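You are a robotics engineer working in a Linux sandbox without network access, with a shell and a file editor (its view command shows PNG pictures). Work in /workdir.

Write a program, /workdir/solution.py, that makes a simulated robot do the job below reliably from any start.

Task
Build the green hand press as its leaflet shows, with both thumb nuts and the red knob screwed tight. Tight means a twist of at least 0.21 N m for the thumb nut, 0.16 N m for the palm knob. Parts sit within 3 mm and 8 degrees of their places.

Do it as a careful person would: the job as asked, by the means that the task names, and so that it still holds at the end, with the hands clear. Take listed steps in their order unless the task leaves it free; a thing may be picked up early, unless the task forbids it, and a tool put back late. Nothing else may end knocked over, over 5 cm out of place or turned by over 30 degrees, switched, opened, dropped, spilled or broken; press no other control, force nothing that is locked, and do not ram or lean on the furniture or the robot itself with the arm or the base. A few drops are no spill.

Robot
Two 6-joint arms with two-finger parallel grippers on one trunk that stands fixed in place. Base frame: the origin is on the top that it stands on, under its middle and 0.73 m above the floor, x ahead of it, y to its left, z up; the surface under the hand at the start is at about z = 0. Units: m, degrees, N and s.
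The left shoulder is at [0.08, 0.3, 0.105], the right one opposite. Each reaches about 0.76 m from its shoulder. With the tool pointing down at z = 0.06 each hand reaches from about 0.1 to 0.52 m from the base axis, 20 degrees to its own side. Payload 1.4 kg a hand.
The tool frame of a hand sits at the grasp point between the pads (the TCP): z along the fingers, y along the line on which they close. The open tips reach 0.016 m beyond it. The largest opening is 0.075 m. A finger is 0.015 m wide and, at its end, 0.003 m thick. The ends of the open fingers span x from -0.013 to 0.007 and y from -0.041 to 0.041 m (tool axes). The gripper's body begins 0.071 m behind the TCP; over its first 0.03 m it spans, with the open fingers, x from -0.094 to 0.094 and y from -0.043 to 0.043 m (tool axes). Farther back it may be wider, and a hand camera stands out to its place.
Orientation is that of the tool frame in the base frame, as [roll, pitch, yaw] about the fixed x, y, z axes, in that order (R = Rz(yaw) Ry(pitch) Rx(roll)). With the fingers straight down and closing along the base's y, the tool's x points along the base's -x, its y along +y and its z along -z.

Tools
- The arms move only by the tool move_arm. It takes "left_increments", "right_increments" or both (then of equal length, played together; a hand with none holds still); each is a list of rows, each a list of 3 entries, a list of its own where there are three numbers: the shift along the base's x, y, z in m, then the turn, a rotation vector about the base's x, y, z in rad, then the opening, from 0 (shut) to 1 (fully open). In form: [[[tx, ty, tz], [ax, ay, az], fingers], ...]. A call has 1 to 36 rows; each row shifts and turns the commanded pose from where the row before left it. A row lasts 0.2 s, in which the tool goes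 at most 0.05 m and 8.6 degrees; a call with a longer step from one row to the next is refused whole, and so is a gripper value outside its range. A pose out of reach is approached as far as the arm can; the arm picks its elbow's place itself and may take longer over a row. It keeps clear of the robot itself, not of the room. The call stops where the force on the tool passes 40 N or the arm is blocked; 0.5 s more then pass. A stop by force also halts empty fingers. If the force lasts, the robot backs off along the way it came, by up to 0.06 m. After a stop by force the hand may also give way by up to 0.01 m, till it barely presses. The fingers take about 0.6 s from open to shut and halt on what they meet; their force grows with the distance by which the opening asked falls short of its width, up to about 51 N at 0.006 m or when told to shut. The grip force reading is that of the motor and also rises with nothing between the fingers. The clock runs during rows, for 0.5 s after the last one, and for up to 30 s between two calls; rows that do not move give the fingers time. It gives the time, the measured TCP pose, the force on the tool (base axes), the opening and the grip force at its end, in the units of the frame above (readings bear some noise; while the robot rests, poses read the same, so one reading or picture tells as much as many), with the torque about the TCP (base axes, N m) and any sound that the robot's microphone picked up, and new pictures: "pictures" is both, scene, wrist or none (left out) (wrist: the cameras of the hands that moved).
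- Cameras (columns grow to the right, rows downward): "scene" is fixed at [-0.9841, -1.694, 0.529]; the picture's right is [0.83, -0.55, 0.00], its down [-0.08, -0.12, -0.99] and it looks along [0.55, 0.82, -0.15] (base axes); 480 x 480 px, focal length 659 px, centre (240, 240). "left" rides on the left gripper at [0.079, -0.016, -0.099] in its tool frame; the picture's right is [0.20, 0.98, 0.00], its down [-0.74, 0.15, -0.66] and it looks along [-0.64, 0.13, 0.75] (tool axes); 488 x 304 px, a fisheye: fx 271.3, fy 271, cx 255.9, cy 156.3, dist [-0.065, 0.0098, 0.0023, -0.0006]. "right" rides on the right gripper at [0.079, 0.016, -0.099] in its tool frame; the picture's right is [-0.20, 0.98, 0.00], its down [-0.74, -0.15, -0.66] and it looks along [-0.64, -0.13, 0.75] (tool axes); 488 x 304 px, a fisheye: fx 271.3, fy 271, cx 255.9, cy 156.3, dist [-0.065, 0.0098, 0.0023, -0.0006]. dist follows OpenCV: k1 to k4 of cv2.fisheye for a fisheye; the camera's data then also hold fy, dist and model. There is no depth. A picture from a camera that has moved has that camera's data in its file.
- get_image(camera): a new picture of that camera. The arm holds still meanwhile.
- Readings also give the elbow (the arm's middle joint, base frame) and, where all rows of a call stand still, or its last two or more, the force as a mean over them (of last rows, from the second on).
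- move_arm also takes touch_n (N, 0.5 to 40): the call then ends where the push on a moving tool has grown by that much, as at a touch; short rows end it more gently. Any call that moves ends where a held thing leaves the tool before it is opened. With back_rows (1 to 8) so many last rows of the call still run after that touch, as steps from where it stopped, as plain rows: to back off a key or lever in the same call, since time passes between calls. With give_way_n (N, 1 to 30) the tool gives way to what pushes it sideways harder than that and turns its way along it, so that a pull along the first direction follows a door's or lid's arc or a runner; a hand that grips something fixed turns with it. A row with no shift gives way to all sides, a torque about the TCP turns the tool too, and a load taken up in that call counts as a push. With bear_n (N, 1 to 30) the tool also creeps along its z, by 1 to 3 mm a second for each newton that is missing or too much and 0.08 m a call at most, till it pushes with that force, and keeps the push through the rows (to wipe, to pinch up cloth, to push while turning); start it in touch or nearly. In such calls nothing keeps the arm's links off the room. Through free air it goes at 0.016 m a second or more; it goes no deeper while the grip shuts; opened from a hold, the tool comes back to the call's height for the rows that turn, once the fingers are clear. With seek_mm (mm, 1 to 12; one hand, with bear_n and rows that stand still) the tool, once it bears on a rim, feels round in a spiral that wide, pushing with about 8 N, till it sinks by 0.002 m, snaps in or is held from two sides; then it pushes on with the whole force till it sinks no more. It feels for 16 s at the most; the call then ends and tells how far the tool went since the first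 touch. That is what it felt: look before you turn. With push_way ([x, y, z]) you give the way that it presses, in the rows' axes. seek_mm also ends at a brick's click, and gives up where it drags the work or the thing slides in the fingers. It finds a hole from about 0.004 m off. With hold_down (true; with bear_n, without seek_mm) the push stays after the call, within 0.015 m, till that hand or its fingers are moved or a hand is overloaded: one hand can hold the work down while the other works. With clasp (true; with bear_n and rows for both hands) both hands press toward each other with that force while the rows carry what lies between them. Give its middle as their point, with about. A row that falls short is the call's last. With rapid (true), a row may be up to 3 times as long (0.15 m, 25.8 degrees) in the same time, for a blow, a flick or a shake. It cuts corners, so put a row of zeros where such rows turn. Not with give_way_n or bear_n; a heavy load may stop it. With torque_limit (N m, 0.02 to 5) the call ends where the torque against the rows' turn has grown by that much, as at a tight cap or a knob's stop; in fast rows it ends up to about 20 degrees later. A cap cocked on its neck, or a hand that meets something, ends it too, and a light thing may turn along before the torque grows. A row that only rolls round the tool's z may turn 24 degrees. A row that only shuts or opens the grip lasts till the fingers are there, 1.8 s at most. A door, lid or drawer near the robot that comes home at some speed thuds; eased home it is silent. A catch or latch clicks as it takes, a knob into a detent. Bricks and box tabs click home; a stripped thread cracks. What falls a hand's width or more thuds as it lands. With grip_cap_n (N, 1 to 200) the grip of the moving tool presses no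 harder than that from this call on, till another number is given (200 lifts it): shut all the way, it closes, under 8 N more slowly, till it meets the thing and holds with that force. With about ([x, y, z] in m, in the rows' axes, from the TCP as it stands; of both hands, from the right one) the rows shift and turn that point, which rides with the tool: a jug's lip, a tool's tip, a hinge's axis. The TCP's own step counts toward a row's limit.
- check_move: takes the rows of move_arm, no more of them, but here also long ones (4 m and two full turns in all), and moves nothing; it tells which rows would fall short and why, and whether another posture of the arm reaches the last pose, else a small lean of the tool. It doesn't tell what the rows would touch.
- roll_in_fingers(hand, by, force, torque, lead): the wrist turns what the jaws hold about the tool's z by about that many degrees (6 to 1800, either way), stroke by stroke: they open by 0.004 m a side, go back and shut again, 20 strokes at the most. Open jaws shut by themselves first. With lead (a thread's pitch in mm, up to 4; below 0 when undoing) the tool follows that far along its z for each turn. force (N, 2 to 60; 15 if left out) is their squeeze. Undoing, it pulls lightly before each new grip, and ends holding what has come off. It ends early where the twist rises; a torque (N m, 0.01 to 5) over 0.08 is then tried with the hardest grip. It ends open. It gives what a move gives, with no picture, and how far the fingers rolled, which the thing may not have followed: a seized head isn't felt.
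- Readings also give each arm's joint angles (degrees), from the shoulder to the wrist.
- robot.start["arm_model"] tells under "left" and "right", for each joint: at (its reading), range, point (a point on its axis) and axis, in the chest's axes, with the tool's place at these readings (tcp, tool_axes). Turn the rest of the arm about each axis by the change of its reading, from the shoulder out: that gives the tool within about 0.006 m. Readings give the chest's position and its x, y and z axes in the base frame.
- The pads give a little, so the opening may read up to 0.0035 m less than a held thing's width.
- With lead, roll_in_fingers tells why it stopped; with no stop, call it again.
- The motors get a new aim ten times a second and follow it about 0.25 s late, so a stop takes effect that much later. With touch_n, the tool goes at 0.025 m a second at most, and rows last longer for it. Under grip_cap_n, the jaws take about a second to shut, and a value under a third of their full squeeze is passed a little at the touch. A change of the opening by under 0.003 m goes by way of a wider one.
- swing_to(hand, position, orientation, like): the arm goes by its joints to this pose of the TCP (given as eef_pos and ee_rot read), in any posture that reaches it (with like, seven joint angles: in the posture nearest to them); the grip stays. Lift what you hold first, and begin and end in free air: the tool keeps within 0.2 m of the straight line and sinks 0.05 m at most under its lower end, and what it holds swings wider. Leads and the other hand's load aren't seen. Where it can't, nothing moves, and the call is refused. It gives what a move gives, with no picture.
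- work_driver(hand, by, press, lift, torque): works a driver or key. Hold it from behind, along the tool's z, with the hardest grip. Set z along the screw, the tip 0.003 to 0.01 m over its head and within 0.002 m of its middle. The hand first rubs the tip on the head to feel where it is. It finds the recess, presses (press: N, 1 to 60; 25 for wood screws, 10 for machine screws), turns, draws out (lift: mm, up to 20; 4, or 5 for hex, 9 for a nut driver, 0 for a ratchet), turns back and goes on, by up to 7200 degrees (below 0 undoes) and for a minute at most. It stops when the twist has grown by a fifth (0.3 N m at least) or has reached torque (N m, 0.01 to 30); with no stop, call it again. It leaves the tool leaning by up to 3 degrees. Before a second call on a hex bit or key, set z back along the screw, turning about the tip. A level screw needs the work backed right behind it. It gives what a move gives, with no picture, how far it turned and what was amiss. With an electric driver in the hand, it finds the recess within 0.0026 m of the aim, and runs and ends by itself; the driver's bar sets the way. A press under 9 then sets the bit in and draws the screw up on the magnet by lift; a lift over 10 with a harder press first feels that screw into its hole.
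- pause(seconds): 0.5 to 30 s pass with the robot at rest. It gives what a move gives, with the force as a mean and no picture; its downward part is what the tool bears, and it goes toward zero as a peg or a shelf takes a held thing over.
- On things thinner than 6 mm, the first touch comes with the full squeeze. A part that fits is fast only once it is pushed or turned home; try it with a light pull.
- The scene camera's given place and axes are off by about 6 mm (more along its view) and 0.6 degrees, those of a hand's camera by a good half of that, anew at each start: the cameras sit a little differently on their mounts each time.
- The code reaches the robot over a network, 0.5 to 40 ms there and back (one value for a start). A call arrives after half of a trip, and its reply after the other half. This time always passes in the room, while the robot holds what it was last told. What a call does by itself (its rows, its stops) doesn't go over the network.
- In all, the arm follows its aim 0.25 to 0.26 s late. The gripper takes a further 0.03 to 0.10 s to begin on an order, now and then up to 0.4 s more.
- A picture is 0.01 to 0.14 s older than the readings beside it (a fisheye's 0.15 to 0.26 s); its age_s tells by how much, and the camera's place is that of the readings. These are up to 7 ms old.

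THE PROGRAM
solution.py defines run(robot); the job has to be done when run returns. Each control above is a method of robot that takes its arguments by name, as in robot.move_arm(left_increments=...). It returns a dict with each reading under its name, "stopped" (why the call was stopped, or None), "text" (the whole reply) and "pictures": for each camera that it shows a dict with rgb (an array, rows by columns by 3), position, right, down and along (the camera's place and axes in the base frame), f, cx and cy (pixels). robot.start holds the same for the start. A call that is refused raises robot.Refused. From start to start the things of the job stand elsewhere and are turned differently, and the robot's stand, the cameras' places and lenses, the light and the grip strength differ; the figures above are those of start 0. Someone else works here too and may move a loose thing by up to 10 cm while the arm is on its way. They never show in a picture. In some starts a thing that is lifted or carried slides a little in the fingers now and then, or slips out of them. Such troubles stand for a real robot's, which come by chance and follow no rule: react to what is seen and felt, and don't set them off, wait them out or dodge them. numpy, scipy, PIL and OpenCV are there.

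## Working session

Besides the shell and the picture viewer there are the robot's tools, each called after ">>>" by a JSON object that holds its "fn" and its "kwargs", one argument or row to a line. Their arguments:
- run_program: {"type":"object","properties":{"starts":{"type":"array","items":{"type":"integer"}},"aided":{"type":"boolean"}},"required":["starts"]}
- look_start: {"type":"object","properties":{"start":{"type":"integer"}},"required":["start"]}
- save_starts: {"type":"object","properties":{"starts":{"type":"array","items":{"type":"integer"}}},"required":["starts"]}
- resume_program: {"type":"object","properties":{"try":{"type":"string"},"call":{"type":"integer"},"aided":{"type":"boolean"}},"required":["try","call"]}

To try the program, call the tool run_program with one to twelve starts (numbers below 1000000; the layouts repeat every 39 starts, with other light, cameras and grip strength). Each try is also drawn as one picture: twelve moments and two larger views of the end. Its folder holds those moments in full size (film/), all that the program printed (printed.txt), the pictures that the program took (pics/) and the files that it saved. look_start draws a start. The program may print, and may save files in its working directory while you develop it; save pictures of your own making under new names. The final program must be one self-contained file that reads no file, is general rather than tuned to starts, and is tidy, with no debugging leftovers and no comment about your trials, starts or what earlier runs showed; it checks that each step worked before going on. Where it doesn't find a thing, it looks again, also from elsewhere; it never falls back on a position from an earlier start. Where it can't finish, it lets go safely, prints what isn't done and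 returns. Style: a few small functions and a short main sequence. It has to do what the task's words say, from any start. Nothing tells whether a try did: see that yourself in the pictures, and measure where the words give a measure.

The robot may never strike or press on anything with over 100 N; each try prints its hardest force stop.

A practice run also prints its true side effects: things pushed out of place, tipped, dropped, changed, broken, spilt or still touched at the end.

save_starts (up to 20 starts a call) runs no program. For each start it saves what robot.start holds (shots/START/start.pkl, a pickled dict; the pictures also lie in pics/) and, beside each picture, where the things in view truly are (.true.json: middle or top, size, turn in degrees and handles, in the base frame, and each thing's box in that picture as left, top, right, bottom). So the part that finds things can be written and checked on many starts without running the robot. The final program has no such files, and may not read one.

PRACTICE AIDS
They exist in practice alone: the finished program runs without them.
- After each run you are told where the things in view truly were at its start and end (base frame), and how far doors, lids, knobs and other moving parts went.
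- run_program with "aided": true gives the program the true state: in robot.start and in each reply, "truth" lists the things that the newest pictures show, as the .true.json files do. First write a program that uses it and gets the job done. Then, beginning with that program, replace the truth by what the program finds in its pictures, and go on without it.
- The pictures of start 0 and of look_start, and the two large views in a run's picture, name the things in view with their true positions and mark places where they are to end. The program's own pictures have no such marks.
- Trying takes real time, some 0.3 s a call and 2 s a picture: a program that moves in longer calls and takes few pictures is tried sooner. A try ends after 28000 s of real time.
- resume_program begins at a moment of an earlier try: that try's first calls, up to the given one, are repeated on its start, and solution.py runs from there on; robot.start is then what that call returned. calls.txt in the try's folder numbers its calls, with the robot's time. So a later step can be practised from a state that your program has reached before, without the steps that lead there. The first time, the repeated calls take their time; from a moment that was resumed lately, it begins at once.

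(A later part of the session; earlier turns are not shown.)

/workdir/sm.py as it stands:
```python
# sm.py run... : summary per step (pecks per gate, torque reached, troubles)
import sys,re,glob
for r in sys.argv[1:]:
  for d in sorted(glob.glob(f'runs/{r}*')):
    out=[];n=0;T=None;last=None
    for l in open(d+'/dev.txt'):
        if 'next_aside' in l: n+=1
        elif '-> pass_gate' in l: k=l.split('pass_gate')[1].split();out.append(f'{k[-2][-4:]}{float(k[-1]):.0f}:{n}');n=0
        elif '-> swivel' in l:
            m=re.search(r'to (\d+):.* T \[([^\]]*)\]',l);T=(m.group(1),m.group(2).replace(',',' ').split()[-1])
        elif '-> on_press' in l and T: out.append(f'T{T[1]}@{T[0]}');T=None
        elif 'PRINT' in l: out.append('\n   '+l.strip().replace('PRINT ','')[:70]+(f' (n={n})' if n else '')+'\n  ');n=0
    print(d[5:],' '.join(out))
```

>>> {"fn": "run_program", "kwargs": {
  "starts": [139,140,141,142,143,145,146,147,148,151,152,154],
  "aided": true
}}

```text
start 139: the program ran to its end; ended at 1463 s after 833 calls; force stops 0; side effects: none; picture: runs/040_start139/film.png
truly, at the start (base frame, m): brass die middle [0.21, -0.011, 0.008], turned -157.0 degrees; press ram middle [0.316, 0.391, 0.045], turned 88.0 degrees; press bridge middle [0.426, -0.033, 0.006], turned 82.0 degrees; return spring middle [0.259, 0.143, 0.025], turned 106.0 degrees; stop collar middle [0.236, 0.301, 0.006], turned -57.0 degrees; return spring middle [0.392, 0.327, 0.025], turned -176.0 degrees; stop collar middle [0.141, 0.254, 0.006], turned 20.0 degrees; thumb nut middle [0.274, 0.092, 0.007], turned 148.0 degrees; thumb nut middle [0.368, 0.052, 0.007], turned 30.0 degrees; palm knob middle [0.329, -0.035, 0.015], turned 124.0 degrees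; separator drum middle [0.455, -0.254, 0.031], turned -86.0 degrees; hand press leaflet middle [0.557, 0.271, 0.133], turned -91.0 degrees; orange rotor middle [0.273, -0.262, 0.013], turned -70.0 degrees; rotor nut middle [0.243, -0.357, 0.007], turned 90.0 degrees; catch cup middle [0.468, -0.482, 0.028], turned 90.0 degrees; gate rest middle [0.238, -0.452, 0.007], turned 0.0 degrees
truly, at the end (base frame, m): brass die middle [0.348, 0.188, 0.026], turned 90.0 degrees; press ram middle [0.348, 0.188, 0.103], turned 90.0 degrees; press bridge middle [0.348, 0.189, 0.102], turned 90.0 degrees; return spring middle [0.348, 0.133, 0.043], turned 35.0 degrees; stop collar middle [0.348, 0.133, 0.088], turned -94.0 degrees; thumb nut middle [0.348, 0.243, 0.114], turned -176.0 degrees; thumb nut middle [0.348, 0.133, 0.114], turned 18.0 degrees; palm knob middle [0.348, 0.188, 0.15], turned 149.0 degrees; orange rotor middle [0.273, -0.262, 0.013], turned -70.0 degrees; rotor nut middle [0.243, -0.357, 0.007], turned 90.0 degrees; gate rest middle [0.238, -0.452, 0.007], turned 0.0 degrees; separator drum middle [0.455, -0.254, 0.031], turned -86.0 degrees; hand press leaflet middle [0.557, 0.271, 0.133], turned -91.0 degrees; catch cup middle [0.468, -0.482, 0.028], turned 90.0 degrees; feed hopper middle [0.398, -0.587, 0.023], turned 90.0 degrees; spring separator leaflet middle [0.632, -0.422, 0.133], turned -90.0 degrees
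[352] the bridge slipped out of the fingers
[443] the thumb nut slipped out of the fingers
[833] built 10 cpu 184.155981099

start 140: the program ran to its end; ended at 1178 s after 697 calls; force stops 0; side effects: none; picture: runs/040_start140/film.png
truly, at the start (base frame, m): brass die middle [0.342, -0.08, 0.008], turned -23.0 degrees; press ram middle [0.373, 0.367, 0.045], turned -52.0 degrees; press bridge middle [0.429, -0.087, 0.006], turned 102.0 degrees; return spring middle [0.357, 0.178, 0.025], turned 55.0 degrees; stop collar middle [0.386, 0.068, 0.006], turned 51.0 degrees; return spring middle [0.434, 0.192, 0.025], turned -15.0 degrees; stop collar middle [0.163, 0.059, 0.006], turned -28.0 degrees; thumb nut middle [0.156, 0.167, 0.007], turned -27.0 degrees; thumb nut middle [0.352, 0.017, 0.007], turned -88.0 degrees; palm knob middle [0.364, 0.239, 0.015], turned -116.0 degrees; separator drum middle [0.405, -0.304, 0.031], turned -86.0 degrees; orange rotor middle [0.223, -0.312, 0.013], turned -70.0 degrees; hand press leaflet middle [0.581, 0.144, 0.133], turned -89.0 degrees; spring separator leaflet middle [0.582, -0.472, 0.133], turned -90.0 degrees; catch cup middle [0.418, -0.532, 0.028], turned 90.0 degrees; rotor nut middle [0.193, -0.407, 0.007], turned 90.0 degrees
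truly, at the end (base frame, m): brass die middle [0.298, 0.138, 0.026], turned -90.0 degrees; press ram middle [0.298, 0.138, 0.103], turned -90.0 degrees; press bridge middle [0.298, 0.138, 0.102], turned 90.0 degrees; return spring middle [0.298, 0.083, 0.043], turned 105.0 degrees; thumb nut middle [0.298, 0.083, 0.114], turned -60.0 degrees; thumb nut middle [0.298, 0.193, 0.114], turned -109.0 degrees; palm knob middle [0.298, 0.138, 0.15], turned 141.0 degrees; orange rotor middle [0.223, -0.312, 0.013], turned -70.0 degrees; separator drum middle [0.405, -0.304, 0.031], turned -86.0 degrees; rotor nut middle [0.193, -0.407, 0.007], turned 90.0 degrees; gate rest middle [0.188, -0.502, 0.007], turned 0.0 degrees; catch cup middle [0.418, -0.532, 0.028], turned 90.0 degrees; spring separator leaflet middle [0.582, -0.472, 0.133], turned -90.0 degrees; hand press leaflet middle [0.581, 0.144, 0.133], turned -89.0 degrees; feed hopper middle [0.348, -0.637, 0.023], turned 90.0 degrees
[697] built 10 cpu 135.523802008

start 141: the program ran to its end; ended at 1764 s after 994 calls; force stops 0; side effects: none; picture: runs/040_start141/film.png
truly, at the start (base frame, m): brass die middle [0.451, 0.292, 0.008], turned 167.0 degrees; press ram middle [0.392, 0.46, 0.045], turned -101.0 degrees; press bridge middle [0.439, 0.101, 0.006], turned -43.0 degrees; stop collar middle [0.288, 0.204, 0.006], turned -160.0 degrees; return spring middle [0.29, 0.249, 0.025], turned 159.0 degrees; stop collar middle [0.179, 0.533, 0.006], turned -116.0 degrees; thumb nut middle [0.299, 0.145, 0.007], turned -47.0 degrees; thumb nut middle [0.209, 0.184, 0.007], turned -109.0 degrees; palm knob middle [0.314, 0.068, 0.015], turned -132.0 degrees; catch cup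 middle [0.468, -0.382, 0.028], turned 90.0 degrees; separator drum middle [0.455, -0.154, 0.031], turned -86.0 degrees; rotor nut middle [0.243, -0.257, 0.007], turned 90.0 degrees; gate rest middle [0.238, -0.352, 0.007], turned 0.0 degrees; feed hopper middle [0.398, -0.487, 0.023], turned 90.0 degrees; orange rotor middle [0.273, -0.162, 0.013], turned -70.0 degrees; hand press leaflet middle [0.626, 0.272, 0.133], turned -90.0 degrees
truly, at the end (base frame, m): brass die middle [0.348, 0.288, 0.026], turned 90.0 degrees; press ram middle [0.348, 0.288, 0.103], turned -90.0 degrees; press bridge middle [0.348, 0.288, 0.102], turned -91.0 degrees; return spring middle [0.349, 0.343, 0.043], turned 89.0 degrees; stop collar middle [0.348, 0.233, 0.088], turned -52.0 degrees; return spring middle [0.348, 0.233, 0.043], turned 166.0 degrees; thumb nut middle [0.348, 0.343, 0.114], turned -6.0 degrees; thumb nut middle [0.348, 0.233, 0.114], turned -76.0 degrees; palm knob middle [0.348, 0.288, 0.15], turned -92.0 degrees; rotor nut middle [0.243, -0.257, 0.007], turned 90.0 degrees; gate rest middle [0.238, -0.352, 0.007], turned 0.0 degrees; orange rotor middle [0.273, -0.162, 0.013], turned -70.0 degrees; catch cup middle [0.468, -0.382, 0.028], turned 90.0 degrees; feed hopper middle [0.398, -0.487, 0.023], turned 90.0 degrees; separator drum middle [0.455, -0.154, 0.031], turned -86.0 degrees; hand press leaflet middle [0.626, 0.272, 0.133], turned -90.0 degrees
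[166] the spring slipped out of the fingers
[387] the collar slipped out of the fingers
[536] the thumb nut slipped out of the fingers
[722] the thumb nut slipped out of the fingers
[994] built 10 cpu 214.712326694

start 142: the program ran to its end; ended at 1512 s after 865 calls; force stops 0; side effects: none; picture: runs/040_start142/film.png
truly, at the start (base frame, m): brass die middle [0.34, 0.343, 0.008], turned 158.0 degrees; press ram middle [0.257, 0.235, 0.045], turned -162.0 degrees; press bridge middle [0.392, -0.024, 0.006], turned -28.0 degrees; return spring middle [0.255, 0.316, 0.025], turned -95.0 degrees; stop collar middle [0.093, 0.168, 0.006], turned 54.0 degrees; return spring middle [0.248, 0.101, 0.025], turned 44.0 degrees; stop collar middle [0.229, -0.035, 0.006], turned -26.0 degrees; thumb nut middle [0.366, 0.056, 0.007], turned -94.0 degrees; thumb nut middle [0.427, 0.281, 0.007], turned -1.0 degrees; palm knob middle [0.185, 0.105, 0.015], turned -98.0 degrees; separator drum middle [0.405, -0.304, 0.031], turned -86.0 degrees; orange rotor middle [0.223, -0.312, 0.013], turned -70.0 degrees; hand press leaflet middle [0.584, 0.153, 0.133], turned -90.0 degrees; spring separator leaflet middle [0.582, -0.472, 0.133], turned -90.0 degrees; catch cup middle [0.418, -0.532, 0.028], turned 90.0 degrees; rotor nut middle [0.193, -0.407, 0.007], turned 90.0 degrees
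truly, at the end (base frame, m): brass die middle [0.298, 0.138, 0.026], turned 90.0 degrees; press ram middle [0.298, 0.138, 0.103], turned 90.0 degrees; press bridge middle [0.298, 0.138, 0.102], turned -91.0 degrees; thumb nut middle [0.298, 0.193, 0.114], turned -151.0 degrees; thumb nut middle [0.298, 0.083, 0.114], turned 2.0 degrees; palm knob middle [0.298, 0.138, 0.15], turned -69.0 degrees; orange rotor middle [0.223, -0.312, 0.013], turned -70.0 degrees; separator drum middle [0.405, -0.304, 0.031], turned -86.0 degrees; rotor nut middle [0.193, -0.407, 0.007], turned 90.0 degrees; gate rest middle [0.188, -0.502, 0.007], turned 0.0 degrees; catch cup middle [0.418, -0.532, 0.028], turned 90.0 degrees; hand press leaflet middle [0.584, 0.153, 0.133], turned -90.0 degrees; spring separator leaflet middle [0.582, -0.472, 0.133], turned -90.0 degrees; feed hopper middle [0.348, -0.637, 0.023], turned 90.0 degrees
[865] built 10 cpu 179.442538563

start 143: the program ran to its end; ended at 1234 s after 726 calls; force stops 0; side effects: none; picture: runs/040_start143/film.png
truly, at the start (base frame, m): brass die middle [0.189, 0.227, 0.008], turned 87.0 degrees; press ram middle [0.232, 0.479, 0.045], turned -11.0 degrees; press bridge middle [0.415, 0.316, 0.006], turned -101.0 degrees; return spring middle [0.373, 0.414, 0.025], turned -95.0 degrees; stop collar middle [0.466, 0.157, 0.006], turned 11.0 degrees; return spring middle [0.419, 0.45, 0.025], turned 21.0 degrees; stop collar middle [0.259, 0.203, 0.006], turned -82.0 degrees; thumb nut middle [0.337, 0.174, 0.007], turned -140.0 degrees; thumb nut middle [0.214, 0.385, 0.007], turned -134.0 degrees; palm knob middle [0.433, 0.089, 0.015], turned 119.0 degrees; catch cup middle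 [0.468, -0.382, 0.028], turned 90.0 degrees; separator drum middle [0.455, -0.154, 0.031], turned -86.0 degrees; rotor nut middle [0.243, -0.257, 0.007], turned 90.0 degrees; gate rest middle [0.238, -0.352, 0.007], turned 0.0 degrees; hand press leaflet middle [0.614, 0.33, 0.133], turned -87.0 degrees; feed hopper middle [0.398, -0.487, 0.023], turned 90.0 degrees
truly, at the end (base frame, m): brass die middle [0.348, 0.288, 0.026], turned 89.0 degrees; press ram middle [0.348, 0.288, 0.103], turned -90.0 degrees; press bridge middle [0.347, 0.289, 0.102], turned 90.0 degrees; thumb nut middle [0.348, 0.343, 0.114], turned -98.0 degrees; thumb nut middle [0.348, 0.233, 0.114], turned 110.0 degrees; palm knob middle [0.348, 0.288, 0.15], turned 142.0 degrees; rotor nut middle [0.243, -0.257, 0.007], turned 90.0 degrees; gate rest middle [0.238, -0.352, 0.007], turned 0.0 degrees; orange rotor middle [0.273, -0.162, 0.013], turned -70.0 degrees; catch cup middle [0.468, -0.382, 0.028], turned 90.0 degrees; feed hopper middle [0.398, -0.487, 0.023], turned 90.0 degrees; separator drum middle [0.455, -0.154, 0.031], turned -86.0 degrees; hand press leaflet middle [0.614, 0.33, 0.133], turned -87.0 degrees; spring separator leaflet middle [0.632, -0.322, 0.133], turned -90.0 degrees
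[726] built 10 cpu 138.145673976

start 145: the program ran to its end; ended at 1425 s after 819 calls; force stops 0; side effects: none; picture: runs/040_start145/film.png
truly, at the start (base frame, m): brass die middle [0.304, 0.509, 0.008], turned 170.0 degrees; press ram middle [0.152, 0.416, 0.045], turned 45.0 degrees; press bridge middle [0.446, 0.461, 0.006], turned 82.0 degrees; return spring middle [0.295, 0.159, 0.025], turned -137.0 degrees; stop collar middle [0.267, 0.349, 0.006], turned 26.0 degrees; return spring middle [0.294, 0.406, 0.025], turned -60.0 degrees; stop collar middle [0.346, 0.19, 0.006], turned -31.0 degrees; thumb nut middle [0.365, 0.115, 0.007], turned 118.0 degrees; thumb nut middle [0.194, 0.066, 0.007], turned -152.0 degrees; palm knob middle [0.146, 0.169, 0.015], turned -162.0 degrees; catch cup middle [0.468, -0.382, 0.028], turned 90.0 degrees; separator drum middle [0.455, -0.154, 0.031], turned -86.0 degrees; rotor nut middle [0.243, -0.257, 0.007], turned 90.0 degrees; gate rest middle [0.238, -0.352, 0.007], turned 0.0 degrees; feed hopper middle [0.398, -0.487, 0.023], turned 90.0 degrees; orange rotor middle [0.273, -0.162, 0.013], turned -70.0 degrees
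truly, at the end (base frame, m): brass die middle [0.348, 0.288, 0.026], turned 91.0 degrees; press ram middle [0.348, 0.288, 0.103], turned 90.0 degrees; press bridge middle [0.347, 0.289, 0.102], turned -90.0 degrees; thumb nut middle [0.348, 0.343, 0.114], turned 123.0 degrees; thumb nut middle [0.348, 0.233, 0.114], turned -128.0 degrees; palm knob middle [0.348, 0.288, 0.15], turned -130.0 degrees; rotor nut middle [0.243, -0.257, 0.007], turned 90.0 degrees; gate rest middle [0.238, -0.352, 0.007], turned 0.0 degrees; orange rotor middle [0.273, -0.162, 0.013], turned -70.0 degrees; catch cup middle [0.468, -0.382, 0.028], turned 90.0 degrees; feed hopper middle [0.398, -0.487, 0.023], turned 90.0 degrees; separator drum middle [0.455, -0.154, 0.031], turned -86.0 degrees; hand press leaflet middle [0.62, 0.352, 0.133], turned -88.0 degrees; spring separator leaflet middle [0.632, -0.322, 0.133], turned -90.0 degrees
[819] built 10 cpu 155.130554854

start 146: the program ran to its end; ended at 1306 s after 763 calls; force stops 0; side effects: none; picture: runs/040_start146/film.png
truly, at the start (base frame, m): brass die middle [0.171, 0.087, 0.008], turned -15.0 degrees; press ram middle [0.406, 0.335, 0.045], turned 89.0 degrees; press bridge middle [0.328, -0.136, 0.006], turned 33.0 degrees; return spring middle [0.449, 0.161, 0.025], turned 120.0 degrees; stop collar middle [0.4, 0.227, 0.006], turned 44.0 degrees; return spring middle [0.236, 0.13, 0.025], turned 85.0 degrees; stop collar middle [0.271, 0.28, 0.006], turned -116.0 degrees; thumb nut middle [0.235, 0.03, 0.007], turned 95.0 degrees; palm knob middle [0.301, 0.007, 0.015], turned -148.0 degrees; separator drum middle [0.455, -0.254, 0.031], turned -86.0 degrees; orange rotor middle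 [0.273, -0.262, 0.013], turned -70.0 degrees; rotor nut middle [0.243, -0.357, 0.007], turned 90.0 degrees; catch cup middle [0.468, -0.482, 0.028], turned 90.0 degrees; hand press leaflet middle [0.621, 0.175, 0.133], turned -87.0 degrees; gate rest middle [0.238, -0.452, 0.007], turned 0.0 degrees; spring separator leaflet middle [0.632, -0.422, 0.133], turned -90.0 degrees
truly, at the end (base frame, m): brass die middle [0.348, 0.188, 0.026], turned -90.0 degrees; press ram middle [0.348, 0.188, 0.103], turned 90.0 degrees; press bridge middle [0.347, 0.188, 0.102], turned 90.0 degrees; return spring middle [0.347, 0.133, 0.043], turned -174.0 degrees; stop collar middle [0.348, 0.133, 0.088], turned 142.0 degrees; thumb nut middle [0.348, 0.133, 0.114], turned 81.0 degrees; thumb nut middle [0.348, 0.243, 0.114], turned -127.0 degrees; palm knob middle [0.348, 0.188, 0.15], turned -118.0 degrees; orange rotor middle [0.273, -0.262, 0.013], turned -70.0 degrees; rotor nut middle [0.243, -0.357, 0.007], turned 90.0 degrees; gate rest middle [0.238, -0.452, 0.007], turned 0.0 degrees; separator drum middle [0.455, -0.254, 0.031], turned -86.0 degrees; catch cup middle [0.468, -0.482, 0.028], turned 90.0 degrees; feed hopper middle [0.398, -0.587, 0.023], turned 90.0 degrees; hand press leaflet middle [0.621, 0.175, 0.133], turned -87.0 degrees; spring separator leaflet middle [0.632, -0.422, 0.133], turned -90.0 degrees
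[763] built 10 cpu 138.087096423

start 147: the program ran to its end; ended at 1601 s after 903 calls; force stops 0; side effects: none; picture: runs/040_start147/film.png
truly, at the start (base frame, m): brass die middle [0.159, 0.195, 0.008], turned 77.0 degrees; press ram middle [0.461, 0.255, 0.045], turned -112.0 degrees; press bridge middle [0.407, -0.06, 0.006], turned 81.0 degrees; return spring middle [0.272, 0.219, 0.025], turned -62.0 degrees; stop collar middle [0.353, 0.378, 0.006], turned 16.0 degrees; return spring middle [0.288, 0.403, 0.025], turned -86.0 degrees; stop collar middle [0.415, 0.097, 0.006], turned 29.0 degrees; thumb nut middle [0.233, 0.162, 0.007], turned 14.0 degrees; thumb nut middle [0.236, 0.022, 0.007], turned -77.0 degrees; palm knob middle [0.314, -0.088, 0.015], turned -171.0 degrees; separator drum middle [0.455, -0.304, 0.031], turned -86.0 degrees; orange rotor middle [0.273, -0.312, 0.013], turned -70.0 degrees; rotor nut middle [0.243, -0.407, 0.007], turned 90.0 degrees; hand press leaflet middle [0.622, 0.161, 0.133], turned -90.0 degrees; catch cup middle [0.468, -0.532, 0.028], turned 90.0 degrees; spring separator leaflet middle [0.632, -0.472, 0.133], turned -90.0 degrees
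truly, at the end (base frame, m): brass die middle [0.348, 0.138, 0.026], turned 91.0 degrees; press ram middle [0.348, 0.138, 0.103], turned -90.0 degrees; press bridge middle [0.347, 0.139, 0.102], turned 90.0 degrees; stop collar middle [0.348, 0.083, 0.088], turned -7.0 degrees; return spring middle [0.347, 0.083, 0.043], turned 156.0 degrees; thumb nut middle [0.348, 0.083, 0.114], turned 10.0 degrees; thumb nut middle [0.348, 0.193, 0.114], turned -97.0 degrees; palm knob middle [0.348, 0.138, 0.15], turned -141.0 degrees; orange rotor middle [0.273, -0.312, 0.013], turned -70.0 degrees; rotor nut middle [0.243, -0.407, 0.007], turned 90.0 degrees; separator drum middle [0.455, -0.304, 0.031], turned -86.0 degrees; gate rest middle [0.238, -0.502, 0.007], turned 0.0 degrees; catch cup middle [0.468, -0.532, 0.028], turned 90.0 degrees; hand press leaflet middle [0.622, 0.161, 0.133], turned -90.0 degrees; feed hopper middle [0.398, -0.637, 0.023], turned 90.0 degrees; spring separator leaflet middle [0.632, -0.472, 0.133], turned -90.0 degrees
[213] the ram slipped out of the fingers
[305] the collar is not where it was seen
[631] the thumb nut slipped out of the fingers
[903] built 10 cpu 174.697840587

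start 148: the program ran to its end; ended at 1971 s after 1001 calls; force stops 0; side effects: none; picture: runs/040_start148/film.png
truly, at the start (base frame, m): brass die middle [0.237, 0.171, 0.008], turned 75.0 degrees; press ram middle [0.448, 0.211, 0.045], turned 49.0 degrees; press bridge middle [0.387, -0.061, 0.006], turned -150.0 degrees; return spring middle [0.367, 0.094, 0.025], turned -142.0 degrees; stop collar middle [0.275, 0.063, 0.006], turned -35.0 degrees; return spring middle [0.228, 0.315, 0.025], turned 92.0 degrees; stop collar middle [0.381, 0.333, 0.006], turned -29.0 degrees; thumb nut middle [0.154, 0.234, 0.007], turned -47.0 degrees; thumb nut middle [0.216, 0.002, 0.007], turned -43.0 degrees; palm knob middle [0.285, 0.276, 0.015], turned 177.0 degrees; separator drum middle [0.455, -0.254, 0.031], turned -86.0 degrees; orange rotor middle [0.273, -0.262, 0.013], turned -70.0 degrees; rotor nut middle [0.243, -0.357, 0.007], turned 90.0 degrees; catch cup middle [0.468, -0.482, 0.028], turned 90.0 degrees; hand press leaflet middle [0.63, 0.198, 0.133], turned -89.0 degrees; gate rest middle [0.238, -0.452, 0.007], turned 0.0 degrees
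truly, at the end (base frame, m): brass die middle [0.348, 0.188, 0.026], turned 90.0 degrees; press ram middle [0.348, 0.188, 0.103], turned 90.0 degrees; press bridge middle [0.348, 0.187, 0.102], turned 90.0 degrees; return spring middle [0.347, 0.243, 0.043], turned 5.0 degrees; stop collar middle [0.348, 0.133, 0.088], turned 64.0 degrees; return spring middle [0.348, 0.134, 0.043], turned -50.0 degrees; stop collar middle [0.348, 0.243, 0.088], turned -51.0 degrees; thumb nut middle [0.133, 0.289, 0.007], turned 114.0 degrees; thumb nut middle [0.348, 0.133, 0.114], turned -40.0 degrees; palm knob middle [0.285, 0.276, 0.015], turned 177.0 degrees; orange rotor middle [0.273, -0.262, 0.013], turned -70.0 degrees; rotor nut middle [0.243, -0.357, 0.007], turned 90.0 degrees; gate rest middle [0.238, -0.452, 0.007], turned 0.0 degrees; separator drum middle [0.455, -0.254, 0.031], turned -86.0 degrees; hand press leaflet middle [0.63, 0.198, 0.133], turned -89.0 degrees; catch cup middle [0.468, -0.482, 0.028], turned 90.0 degrees
[344] the bridge slipped out of the fingers
[566] the thumb nut slipped out of the fingers
[607] the thumb nut is out of reach
[658] the thumb nut is out of reach
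[723] the thumb nut is out of reach
[765] the thumb nut is out of reach
[807] the thumb nut is out of reach
[865] the thumb nut is out of reach
[909] the thumb nut is out of reach
[954] the thumb nut is out of reach
[1001] the thumb nut has fallen out of reach
Traceback (most recent call last):
  File "solution.py", line 1698, in run
    do_step(left,LEAFLET[i]);checkpoint(room,i+1)
    ~~~~~~~^^^^^^^^^^^^^^^^^
  File "solution.py", line 1586, in do_step
    raise Trouble(f'the {step.kind.name} could not be fitted')
<run_path>.Trouble: the thumb nut could not be fitted
[1001] built 8 cpu 336.839021269

start 151: the program ran to its end; ended at 1637 s after 953 calls; force stops 1, the hardest at 47 N; side effects: none; picture: runs/040_start151/film.png
truly, at the start (base frame, m): brass die middle [0.238, 0.312, 0.008], turned 25.0 degrees; press ram middle [0.451, 0.556, 0.045], turned 53.0 degrees; press bridge middle [0.38, 0.209, 0.006], turned 176.0 degrees; return spring middle [0.238, 0.611, 0.025], turned -157.0 degrees; stop collar middle [0.346, 0.288, 0.006], turned -142.0 degrees; return spring middle [0.243, 0.563, 0.025], turned 36.0 degrees; stop collar middle [0.051, 0.506, 0.006], turned -92.0 degrees; thumb nut middle [0.293, 0.459, 0.007], turned -123.0 degrees; thumb nut middle [0.183, 0.193, 0.007], turned 14.0 degrees; palm knob middle [0.114, 0.46, 0.015], turned 139.0 degrees; catch cup middle [0.468, -0.282, 0.028], turned 90.0 degrees; feed hopper middle [0.398, -0.387, 0.023], turned 90.0 degrees; gate rest middle [0.238, -0.252, 0.007], turned 0.0 degrees; spring separator leaflet middle [0.632, -0.222, 0.133], turned -90.0 degrees; rotor nut middle [0.243, -0.157, 0.007], turned 90.0 degrees; hand press leaflet middle [0.632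, 0.388, 0.133], turned -90.0 degrees
truly, at the end (base frame, m): brass die middle [0.348, 0.388, 0.026], turned 90.0 degrees; press ram middle [0.348, 0.388, 0.103], turned 90.0 degrees; press bridge middle [0.347, 0.388, 0.102], turned -90.0 degrees; return spring middle [0.348, 0.332, 0.043], turned 64.0 degrees; stop collar middle [0.348, 0.333, 0.088], turned 176.0 degrees; thumb nut middle [0.348, 0.443, 0.114], turned 155.0 degrees; thumb nut middle [0.348, 0.333, 0.114], turned 19.0 degrees; palm knob middle [0.348, 0.388, 0.15], turned 43.0 degrees; gate rest middle [0.238, -0.252, 0.007], turned 0.0 degrees; feed hopper middle [0.398, -0.387, 0.023], turned 90.0 degrees; rotor nut middle [0.243, -0.157, 0.007], turned 90.0 degrees; catch cup middle [0.468, -0.282, 0.028], turned 90.0 degrees; orange rotor middle [0.273, -0.062, 0.013], turned -70.0 degrees; separator drum middle [0.455, -0.054, 0.031], turned -86.0 degrees; spring separator leaflet middle [0.632, -0.222, 0.133], turned -90.0 degrees; hand press leaflet middle [0.632, 0.388, 0.133], turned -90.0 degrees
[247] the collar is not where it was seen
[662] the hand did not get down to the thumb nut
[695] the hand did not get down to the thumb nut
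[953] built 10 cpu 175.300007222

start 152: the program ran to its end; ended at 631 s after 387 calls; force stops 0; side effects: cp bridge is still touched; picture: runs/040_start152/film.png
truly, at the start (base frame, m): brass die middle [0.273, 0.228, 0.008], turned 63.0 degrees; press ram middle [0.213, 0.402, 0.045], turned 48.0 degrees; press bridge middle [0.431, 0.02, 0.006], turned -52.0 degrees; return spring middle [0.31, 0.452, 0.025], turned -1.0 degrees; stop collar middle [0.438, 0.206, 0.006], turned -4.0 degrees; return spring middle [0.475, 0.286, 0.025], turned -130.0 degrees; stop collar middle [0.471, 0.376, 0.006], turned -109.0 degrees; thumb nut middle [0.143, 0.112, 0.007], turned 54.0 degrees; thumb nut middle [0.418, 0.161, 0.007], turned 107.0 degrees; palm knob middle [0.278, 0.073, 0.015], turned 75.0 degrees; separator drum middle [0.455, -0.254, 0.031], turned -86.0 degrees; orange rotor middle [0.273, -0.262, 0.013], turned -70.0 degrees; rotor nut middle [0.243, -0.357, 0.007], turned 90.0 degrees; catch cup middle [0.468, -0.482, 0.028], turned 90.0 degrees; gate rest middle [0.238, -0.452, 0.007], turned 0.0 degrees; hand press leaflet middle [0.632, 0.177, 0.133], turned -90.0 degrees
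truly, at the end (base frame, m): brass die middle [0.348, 0.188, 0.026], turned 90.0 degrees; press ram middle [0.348, 0.188, 0.103], turned 90.0 degrees; press bridge middle [0.418, 0.028, 0.1], turned -52.0 degrees; return spring middle [0.348, 0.243, 0.043], turned -29.0 degrees; stop collar middle [0.348, 0.133, 0.088], turned -74.0 degrees; return spring middle [0.348, 0.133, 0.043], turned -68.0 degrees; stop collar middle [0.348, 0.243, 0.088], turned -171.0 degrees; thumb nut middle [0.143, 0.112, 0.007], turned 54.0 degrees; thumb nut middle [0.418, 0.161, 0.007], turned 107.0 degrees; palm knob middle [0.278, 0.073, 0.015], turned 75.0 degrees; orange rotor middle [0.273, -0.262, 0.013], turned -70.0 degrees; rotor nut middle [0.243, -0.357, 0.007], turned 90.0 degrees; hand press leaflet middle [0.632, 0.177, 0.133], turned -90.0 degrees; gate rest middle [0.238, -0.452, 0.007], turned 0.0 degrees; separator drum middle [0.455, -0.254, 0.031], turned -86.0 degrees; catch cup middle [0.468, -0.482, 0.028], turned 90.0 degrees
[369] the arm was stopped on its way: left hand out of reach, approached as far as the arm can
[371] the arm was stopped on its way: left hand out of reach, approached as far as the arm can
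[373] the arm was stopped on its way: left hand out of reach, approached as far as the arm can
[375] the arm was stopped on its way: left hand out of reach, approached as far as the arm can
[377] the arm was stopped on its way: left hand out of reach, approached as far as the arm can
[379] the arm was stopped on its way: left hand out of reach, approached as far as the arm can
[381] the arm was stopped on its way: left hand out of reach, approached as far as the arm can
[383] the arm was stopped on its way: left hand out of reach, approached as far as the arm can
[385] the arm was stopped on its way: left hand out of reach, approached as far as the arm can
[387] the arm was stopped on its way: left hand out of reach, approached as far as the arm can
Traceback (most recent call last):
  File "solution.py", line 1698, in run
    do_step(left,LEAFLET[i]);checkpoint(room,i+1)
    ~~~~~~~^^^^^^^^^^^^^^^^^
  File "solution.py", line 1586, in do_step
    raise Trouble(f'the {step.kind.name} could not be fitted')
<run_path>.Trouble: the bridge could not be fitted
[387] built 6 cpu 92.129182577

start 154: the program ran to its end; ended at 1296 s after 765 calls; force stops 0; side effects: none; picture: runs/040_start154/film.png
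truly, at the start (base frame, m): brass die middle [0.164, 0.218, 0.008], turned 45.0 degrees; press ram middle [0.486, 0.21, 0.045], turned -75.0 degrees; press bridge middle [0.163, 0.07, 0.006], turned 90.0 degrees; return spring middle [0.332, 0.42, 0.025], turned 39.0 degrees; stop collar middle [0.201, 0.443, 0.006], turned 112.0 degrees; return spring middle [0.399, 0.237, 0.025], turned -130.0 degrees; stop collar middle [0.496, 0.323, 0.006], turned 106.0 degrees; thumb nut middle [0.286, 0.27, 0.007], turned -42.0 degrees; thumb nut middle [0.496, -0.023, 0.007], turned 101.0 degrees; palm knob middle [0.431, 0.032, 0.015], turned 104.0 degrees; separator drum middle [0.455, -0.254, 0.031], turned -86.0 degrees; orange rotor middle [0.273, -0.262, 0.013], turned -70.0 degrees; rotor nut middle [0.243, -0.357, 0.007], turned 90.0 degrees; catch cup middle [0.468, -0.482, 0.028], turned 90.0 degrees; hand press leaflet middle [0.632, 0.188, 0.133], turned -90.0 degrees; gate rest middle [0.238, -0.452, 0.007], turned 0.0 degrees
truly, at the end (base frame, m): brass die middle [0.348, 0.188, 0.026], turned -90.0 degrees; press ram middle [0.348, 0.188, 0.103], turned -90.0 degrees; press bridge middle [0.347, 0.188, 0.102], turned 90.0 degrees; return spring middle [0.347, 0.132, 0.043], turned 106.0 degrees; stop collar middle [0.348, 0.133, 0.088], turned -6.0 degrees; thumb nut middle [0.348, 0.133, 0.114], turned -162.0 degrees; thumb nut middle [0.348, 0.243, 0.114], turned 98.0 degrees; palm knob middle [0.348, 0.188, 0.15], turned 115.0 degrees; orange rotor middle [0.273, -0.262, 0.013], turned -70.0 degrees; rotor nut middle [0.243, -0.357, 0.007], turned 90.0 degrees; gate rest middle [0.238, -0.452, 0.007], turned 0.0 degrees; separator drum middle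 [0.455, -0.254, 0.031], turned -86.0 degrees; catch cup middle [0.468, -0.482, 0.028], turned 90.0 degrees; feed hopper middle [0.398, -0.587, 0.023], turned 90.0 degrees; spring separator leaflet middle [0.632, -0.422, 0.133], turned -90.0 degrees; hand press leaflet middle [0.632, 0.188, 0.133], turned -90.0 degrees
[765] built 10 cpu 135.745464422
```

```bash
cd /workdir; cat lg.sh; python3 sm.py 040 | cut -c1-260; ./lg.sh 040_start152 'fit |settle' 230 | awk -F'[][]' '$2>=345 && $2<=375'
```

```text
#!/bin/bash
# lg.sh run 'exclude regex' [width]
grep -v "$2" /workdir/runs/$1/dev.txt | sed 's/array//g; s/np.float[0-9]*//g; s/  */ /g; s/\[ /[/g; s/\. *\]/]/g; s/\.,/,/g; s/-> //; s/[()]//g; s/stopped: move_arm stopped in//; s/; the commanded.*//' | cut -c1-${3:-150}
040_start139 die29:1 ring121:1 ring96:1 ring121:1 ring96:1 ram111:1 ram86:1 llar121:1 llar96:1 llar121:1 llar96:1 
   [352] the bridge slipped out of the fingers
   idge147:1 idge136:1 idge121:1 
   [443] the thumb nut slipped out of the fingers
   nut121:2 T0.56@18 nut121:2 T0.49@20 knob147:2 T0.75@20 
   [833] built 10 cpu 184.155981099
  
040_start140 die29:1 ring121:1 ring96:1 ring121:1 ring96:1 ram111:1 ram86:1 llar121:1 llar96:1 llar121:1 llar96:1 idge147:1 idge136:1 idge121:1 nut121:2 T0.52@12 nut121:2 T0.52@8 knob147:3 T0.66@16 
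   [697] built 10 cpu 135.523802008
  
040_start141 die29:1 ring121:1 ring96:2 
   [166] the spring slipped out of the fingers
   ring121:1 ring96:1 ram111:1 ram86:1 llar121:1 llar96:1 
   [387] the collar slipped out of the fingers
   llar121:1 llar96:1 idge147:1 idge136:1 idge121:1 
   [536] the thumb nut slipped out of the fingers
   nut121:2 T0.57@44 
   [722] the thumb nut slipped out of the fingers
   nut121:2 T0.57@32 knob147:2 T0.76@22 
   [994] built 10 cpu 214.712326694
  
040_start142 die29:2 ring121:1 ring96:1 ring121:1 ring96:1 ram111:1 ram86:1 llar121:1 llar96:5 llar121:1 llar96:1 idge147:1 idge136:7 idge121:1 nut121:3 T0.5@28 nut121:2 T0.65@16 knob147:4 T0.7@18 
   [865] built 10 cpu 179.442538563
  
040_start143 die29:2 ring121:1 ring96:1 ring121:1 ring96:1 ram111:1 ram86:3 llar121:1 llar96:1 llar121:1 llar96:1 idge147:1 idge136:1 idge121:1 nut121:3 T0.5@24 nut121:2 T0.52@22 knob147:2 T0.65@22 
   [726] built 10 cpu 138.145673976
  
040_start145 die29:2 ring121:1 ring96:1 ring121:1 ring96:2 ram111:1 ram86:1 llar121:1 llar96:1 llar121:1 llar96:3 idge147:1 idge136:1 idge121:1 nut121:2 T0.5@12 nut121:2 T0.55@48 knob147:3 T0.67@20 
   [819] built 10 cpu 155.130554854
  
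040_start146 die29:1 ring121:1 ring96:1 ring121:1 ring96:2 ram111:1 ram86:1 llar121:1 llar96:1 llar121:1 llar96:1 idge147:1 idge136:1 idge121:1 nut121:2 T0.54@18 nut121:2 T0.55@30 knob147:4 T0.62@24 
   [763] built 10 cpu 138.087096423
  
040_start147 die29:2 ring121:1 ring96:1 ring121:1 ring96:1 
   [213] the ram slipped out of the fingers
   ram111:1 ram86:1 
   [305] the collar is not where it was seen
   llar121:1 llar96:1 llar121:1 llar96:1 idge147:1 idge136:2 idge121:1 nut121:2 T0.54@30 
   [631] the thumb nut slipped out of the fingers
   nut121:2 T0.53@20 knob147:2 T0.55@20 
   [903] built 10 cpu 174.697840587
  
040_start148 die29:1 ring121:1 ring96:1 ring121:1 ring96:1 ram111:1 ram86:1 llar121:1 llar96:1 llar121:1 llar96:2 
   [344] the bridge slipped out of the fingers
   idge147:1 idge136:1 idge121:1 nut121:2 T0.53@14 
   [566] the thumb nut slipped out of the fingers
   
   [607] the thumb nut is out of reach
   
   [658] the thumb nut is out of reach
   
   [723] the thumb nut is out of reach
   
   [765] the thumb nut is out of reach
   
   [807] the thumb nut is out of reach
   
   [865] the thumb nut is out of reach
   
   [909] the thumb nut is out of reach
   
   [954] the thumb nut is out of reach
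   
   [1001] the thumb nut has fallen out of reach
   
   [1001] built 8 cpu 336.839021269
  
040_start151 die29:2 ring121:1 ring96:1 ring121:1 ring96:1 ram111:1 ram86:1 
   [247] the collar is not where it was seen
   llar121:1 llar96:2 llar121:1 llar96:3 idge147:1 idge136:7 idge121:1 nut121:4 T0.53@30 
   [662] the hand did not get down to the thumb nut
   
   [695] the hand did not get down to the thumb nut
   nut121:2 T0.56@30 knob147:2 T0.65@22 
   [953] built 10 cpu 175.300007222
  
040_start152 die29:1 ring121:1 ring96:1 ring121:1 ring96:1 ram111:1 ram86:1 llar121:1 llar96:1 llar121:1 llar96:2 
   [369] the arm was stopped on its way: left hand out of reach, approach
   
   [371] the arm was stopped on its way: left hand out of reach, approach
   
   [373] the arm was stopped on its way: left hand out of reach, approach
   
   [375] the arm was stopped on its way: left hand out of reach, approach
   
   [377] the arm was stopped on its way: left hand out of reach, approach
   
   [379] the arm was stopped on its way: left hand out of reach, approach
   
   [381] the arm was stopped on its way: left hand out of reach, approach
   
   [383] the arm was stopped on its way: left hand out of reach, approach
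   
   [385] the arm was stopped on its way: left hand out of reach, approach
   
   [387] the arm was stopped on its way: left hand out of reach, approach
   
   [387] built 6 cpu 92.129182577
  
040_start154 die29:1 ring121:1 ring96:1 ring121:1 ring96:1 ram111:1 ram86:2 llar121:1 llar96:1 llar121:1 llar96:2 idge147:1 idge136:1 idge121:1 nut121:2 T0.51@18 nut121:3 T0.53@48 knob147:3 T0.69@18 
   [765] built 10 cpu 135.745464422
  
[345] lower to 79 [-0.53 -0.53 82.48 -0.24 -0.07 0] F [1.8 -0.1 11.3] true [348, 243, 88], -171.0, 3 t581.4
[345] let_go 581.4
[349] fit base q0.80 n457 moved [0.48 0.87 -0.05 -0.26 -0.09 -0.19]
[349] fit collar q0.73 n30 moved [-0.32 0.28 0.11 -0.06 -0.02 -0]
[349] on_press collar [347.12 243.51 82.04] true [348, 243, 88], -171.0, 0 t585.9
[350] choose_grip bridge [427.5 22.5] merit 11.9 pitch 0 at [-1. 0. 18] q [-39.68 59.42 29.53 87.6 0.57 -16.22] direct True
[355] fit bridge q0.91 n101 moved [-3.13 0.76 0.96 0.02 0.22 -2.18]
[355] fit bridge q0.88 n101 moved [1.57 1.58 1.51 0.03 0.22 2.76]
[355] locate bridge [429.97 21.79 0.96 0.02 0.22 -52.18] true [431, 20, 6], -52.0, 0
[359] fit bridge q0.83 n154 moved [-2.93 0.41 2.29 0.02 0.37 -2.21]
[359] fit bridge q0.90 n153 moved [0.58 -0.78 1.27 0.03 0.51 0]
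[359] locate bridge [429.72 20.85 2.23 0.05 0.73 -52.18] true [431, 20, 6], -52.0, 0
[359] pick bridge 596.7
[364] settle 5 left [-0.08 2.24 -0.51] [-0.09 -0.1 0.18] F [1.9 -1.8 -0.1]
[369] PRINT the arm was stopped on its way: left hand out of reach, approached as far as the arm can
[369] take_stock bridge 614.6
[369] retire 614.6
[370] put_down 615.7
[371] PRINT the arm was stopped on its way: left hand out of reach, approached as far as the arm can
[371] take_stock bridge 616.5
[371] retire 616.5
[372] put_down 617.5
[373] PRINT the arm was stopped on its way: left hand out of reach, approached as far as the arm can
[373] take_stock bridge 618.4
[373] retire 618.4
[374] put_down 619.3
[375] PRINT the arm was stopped on its way: left hand out of reach, approached as far as the arm can
[375] take_stock bridge 620.1
[375] retire 620.1
```

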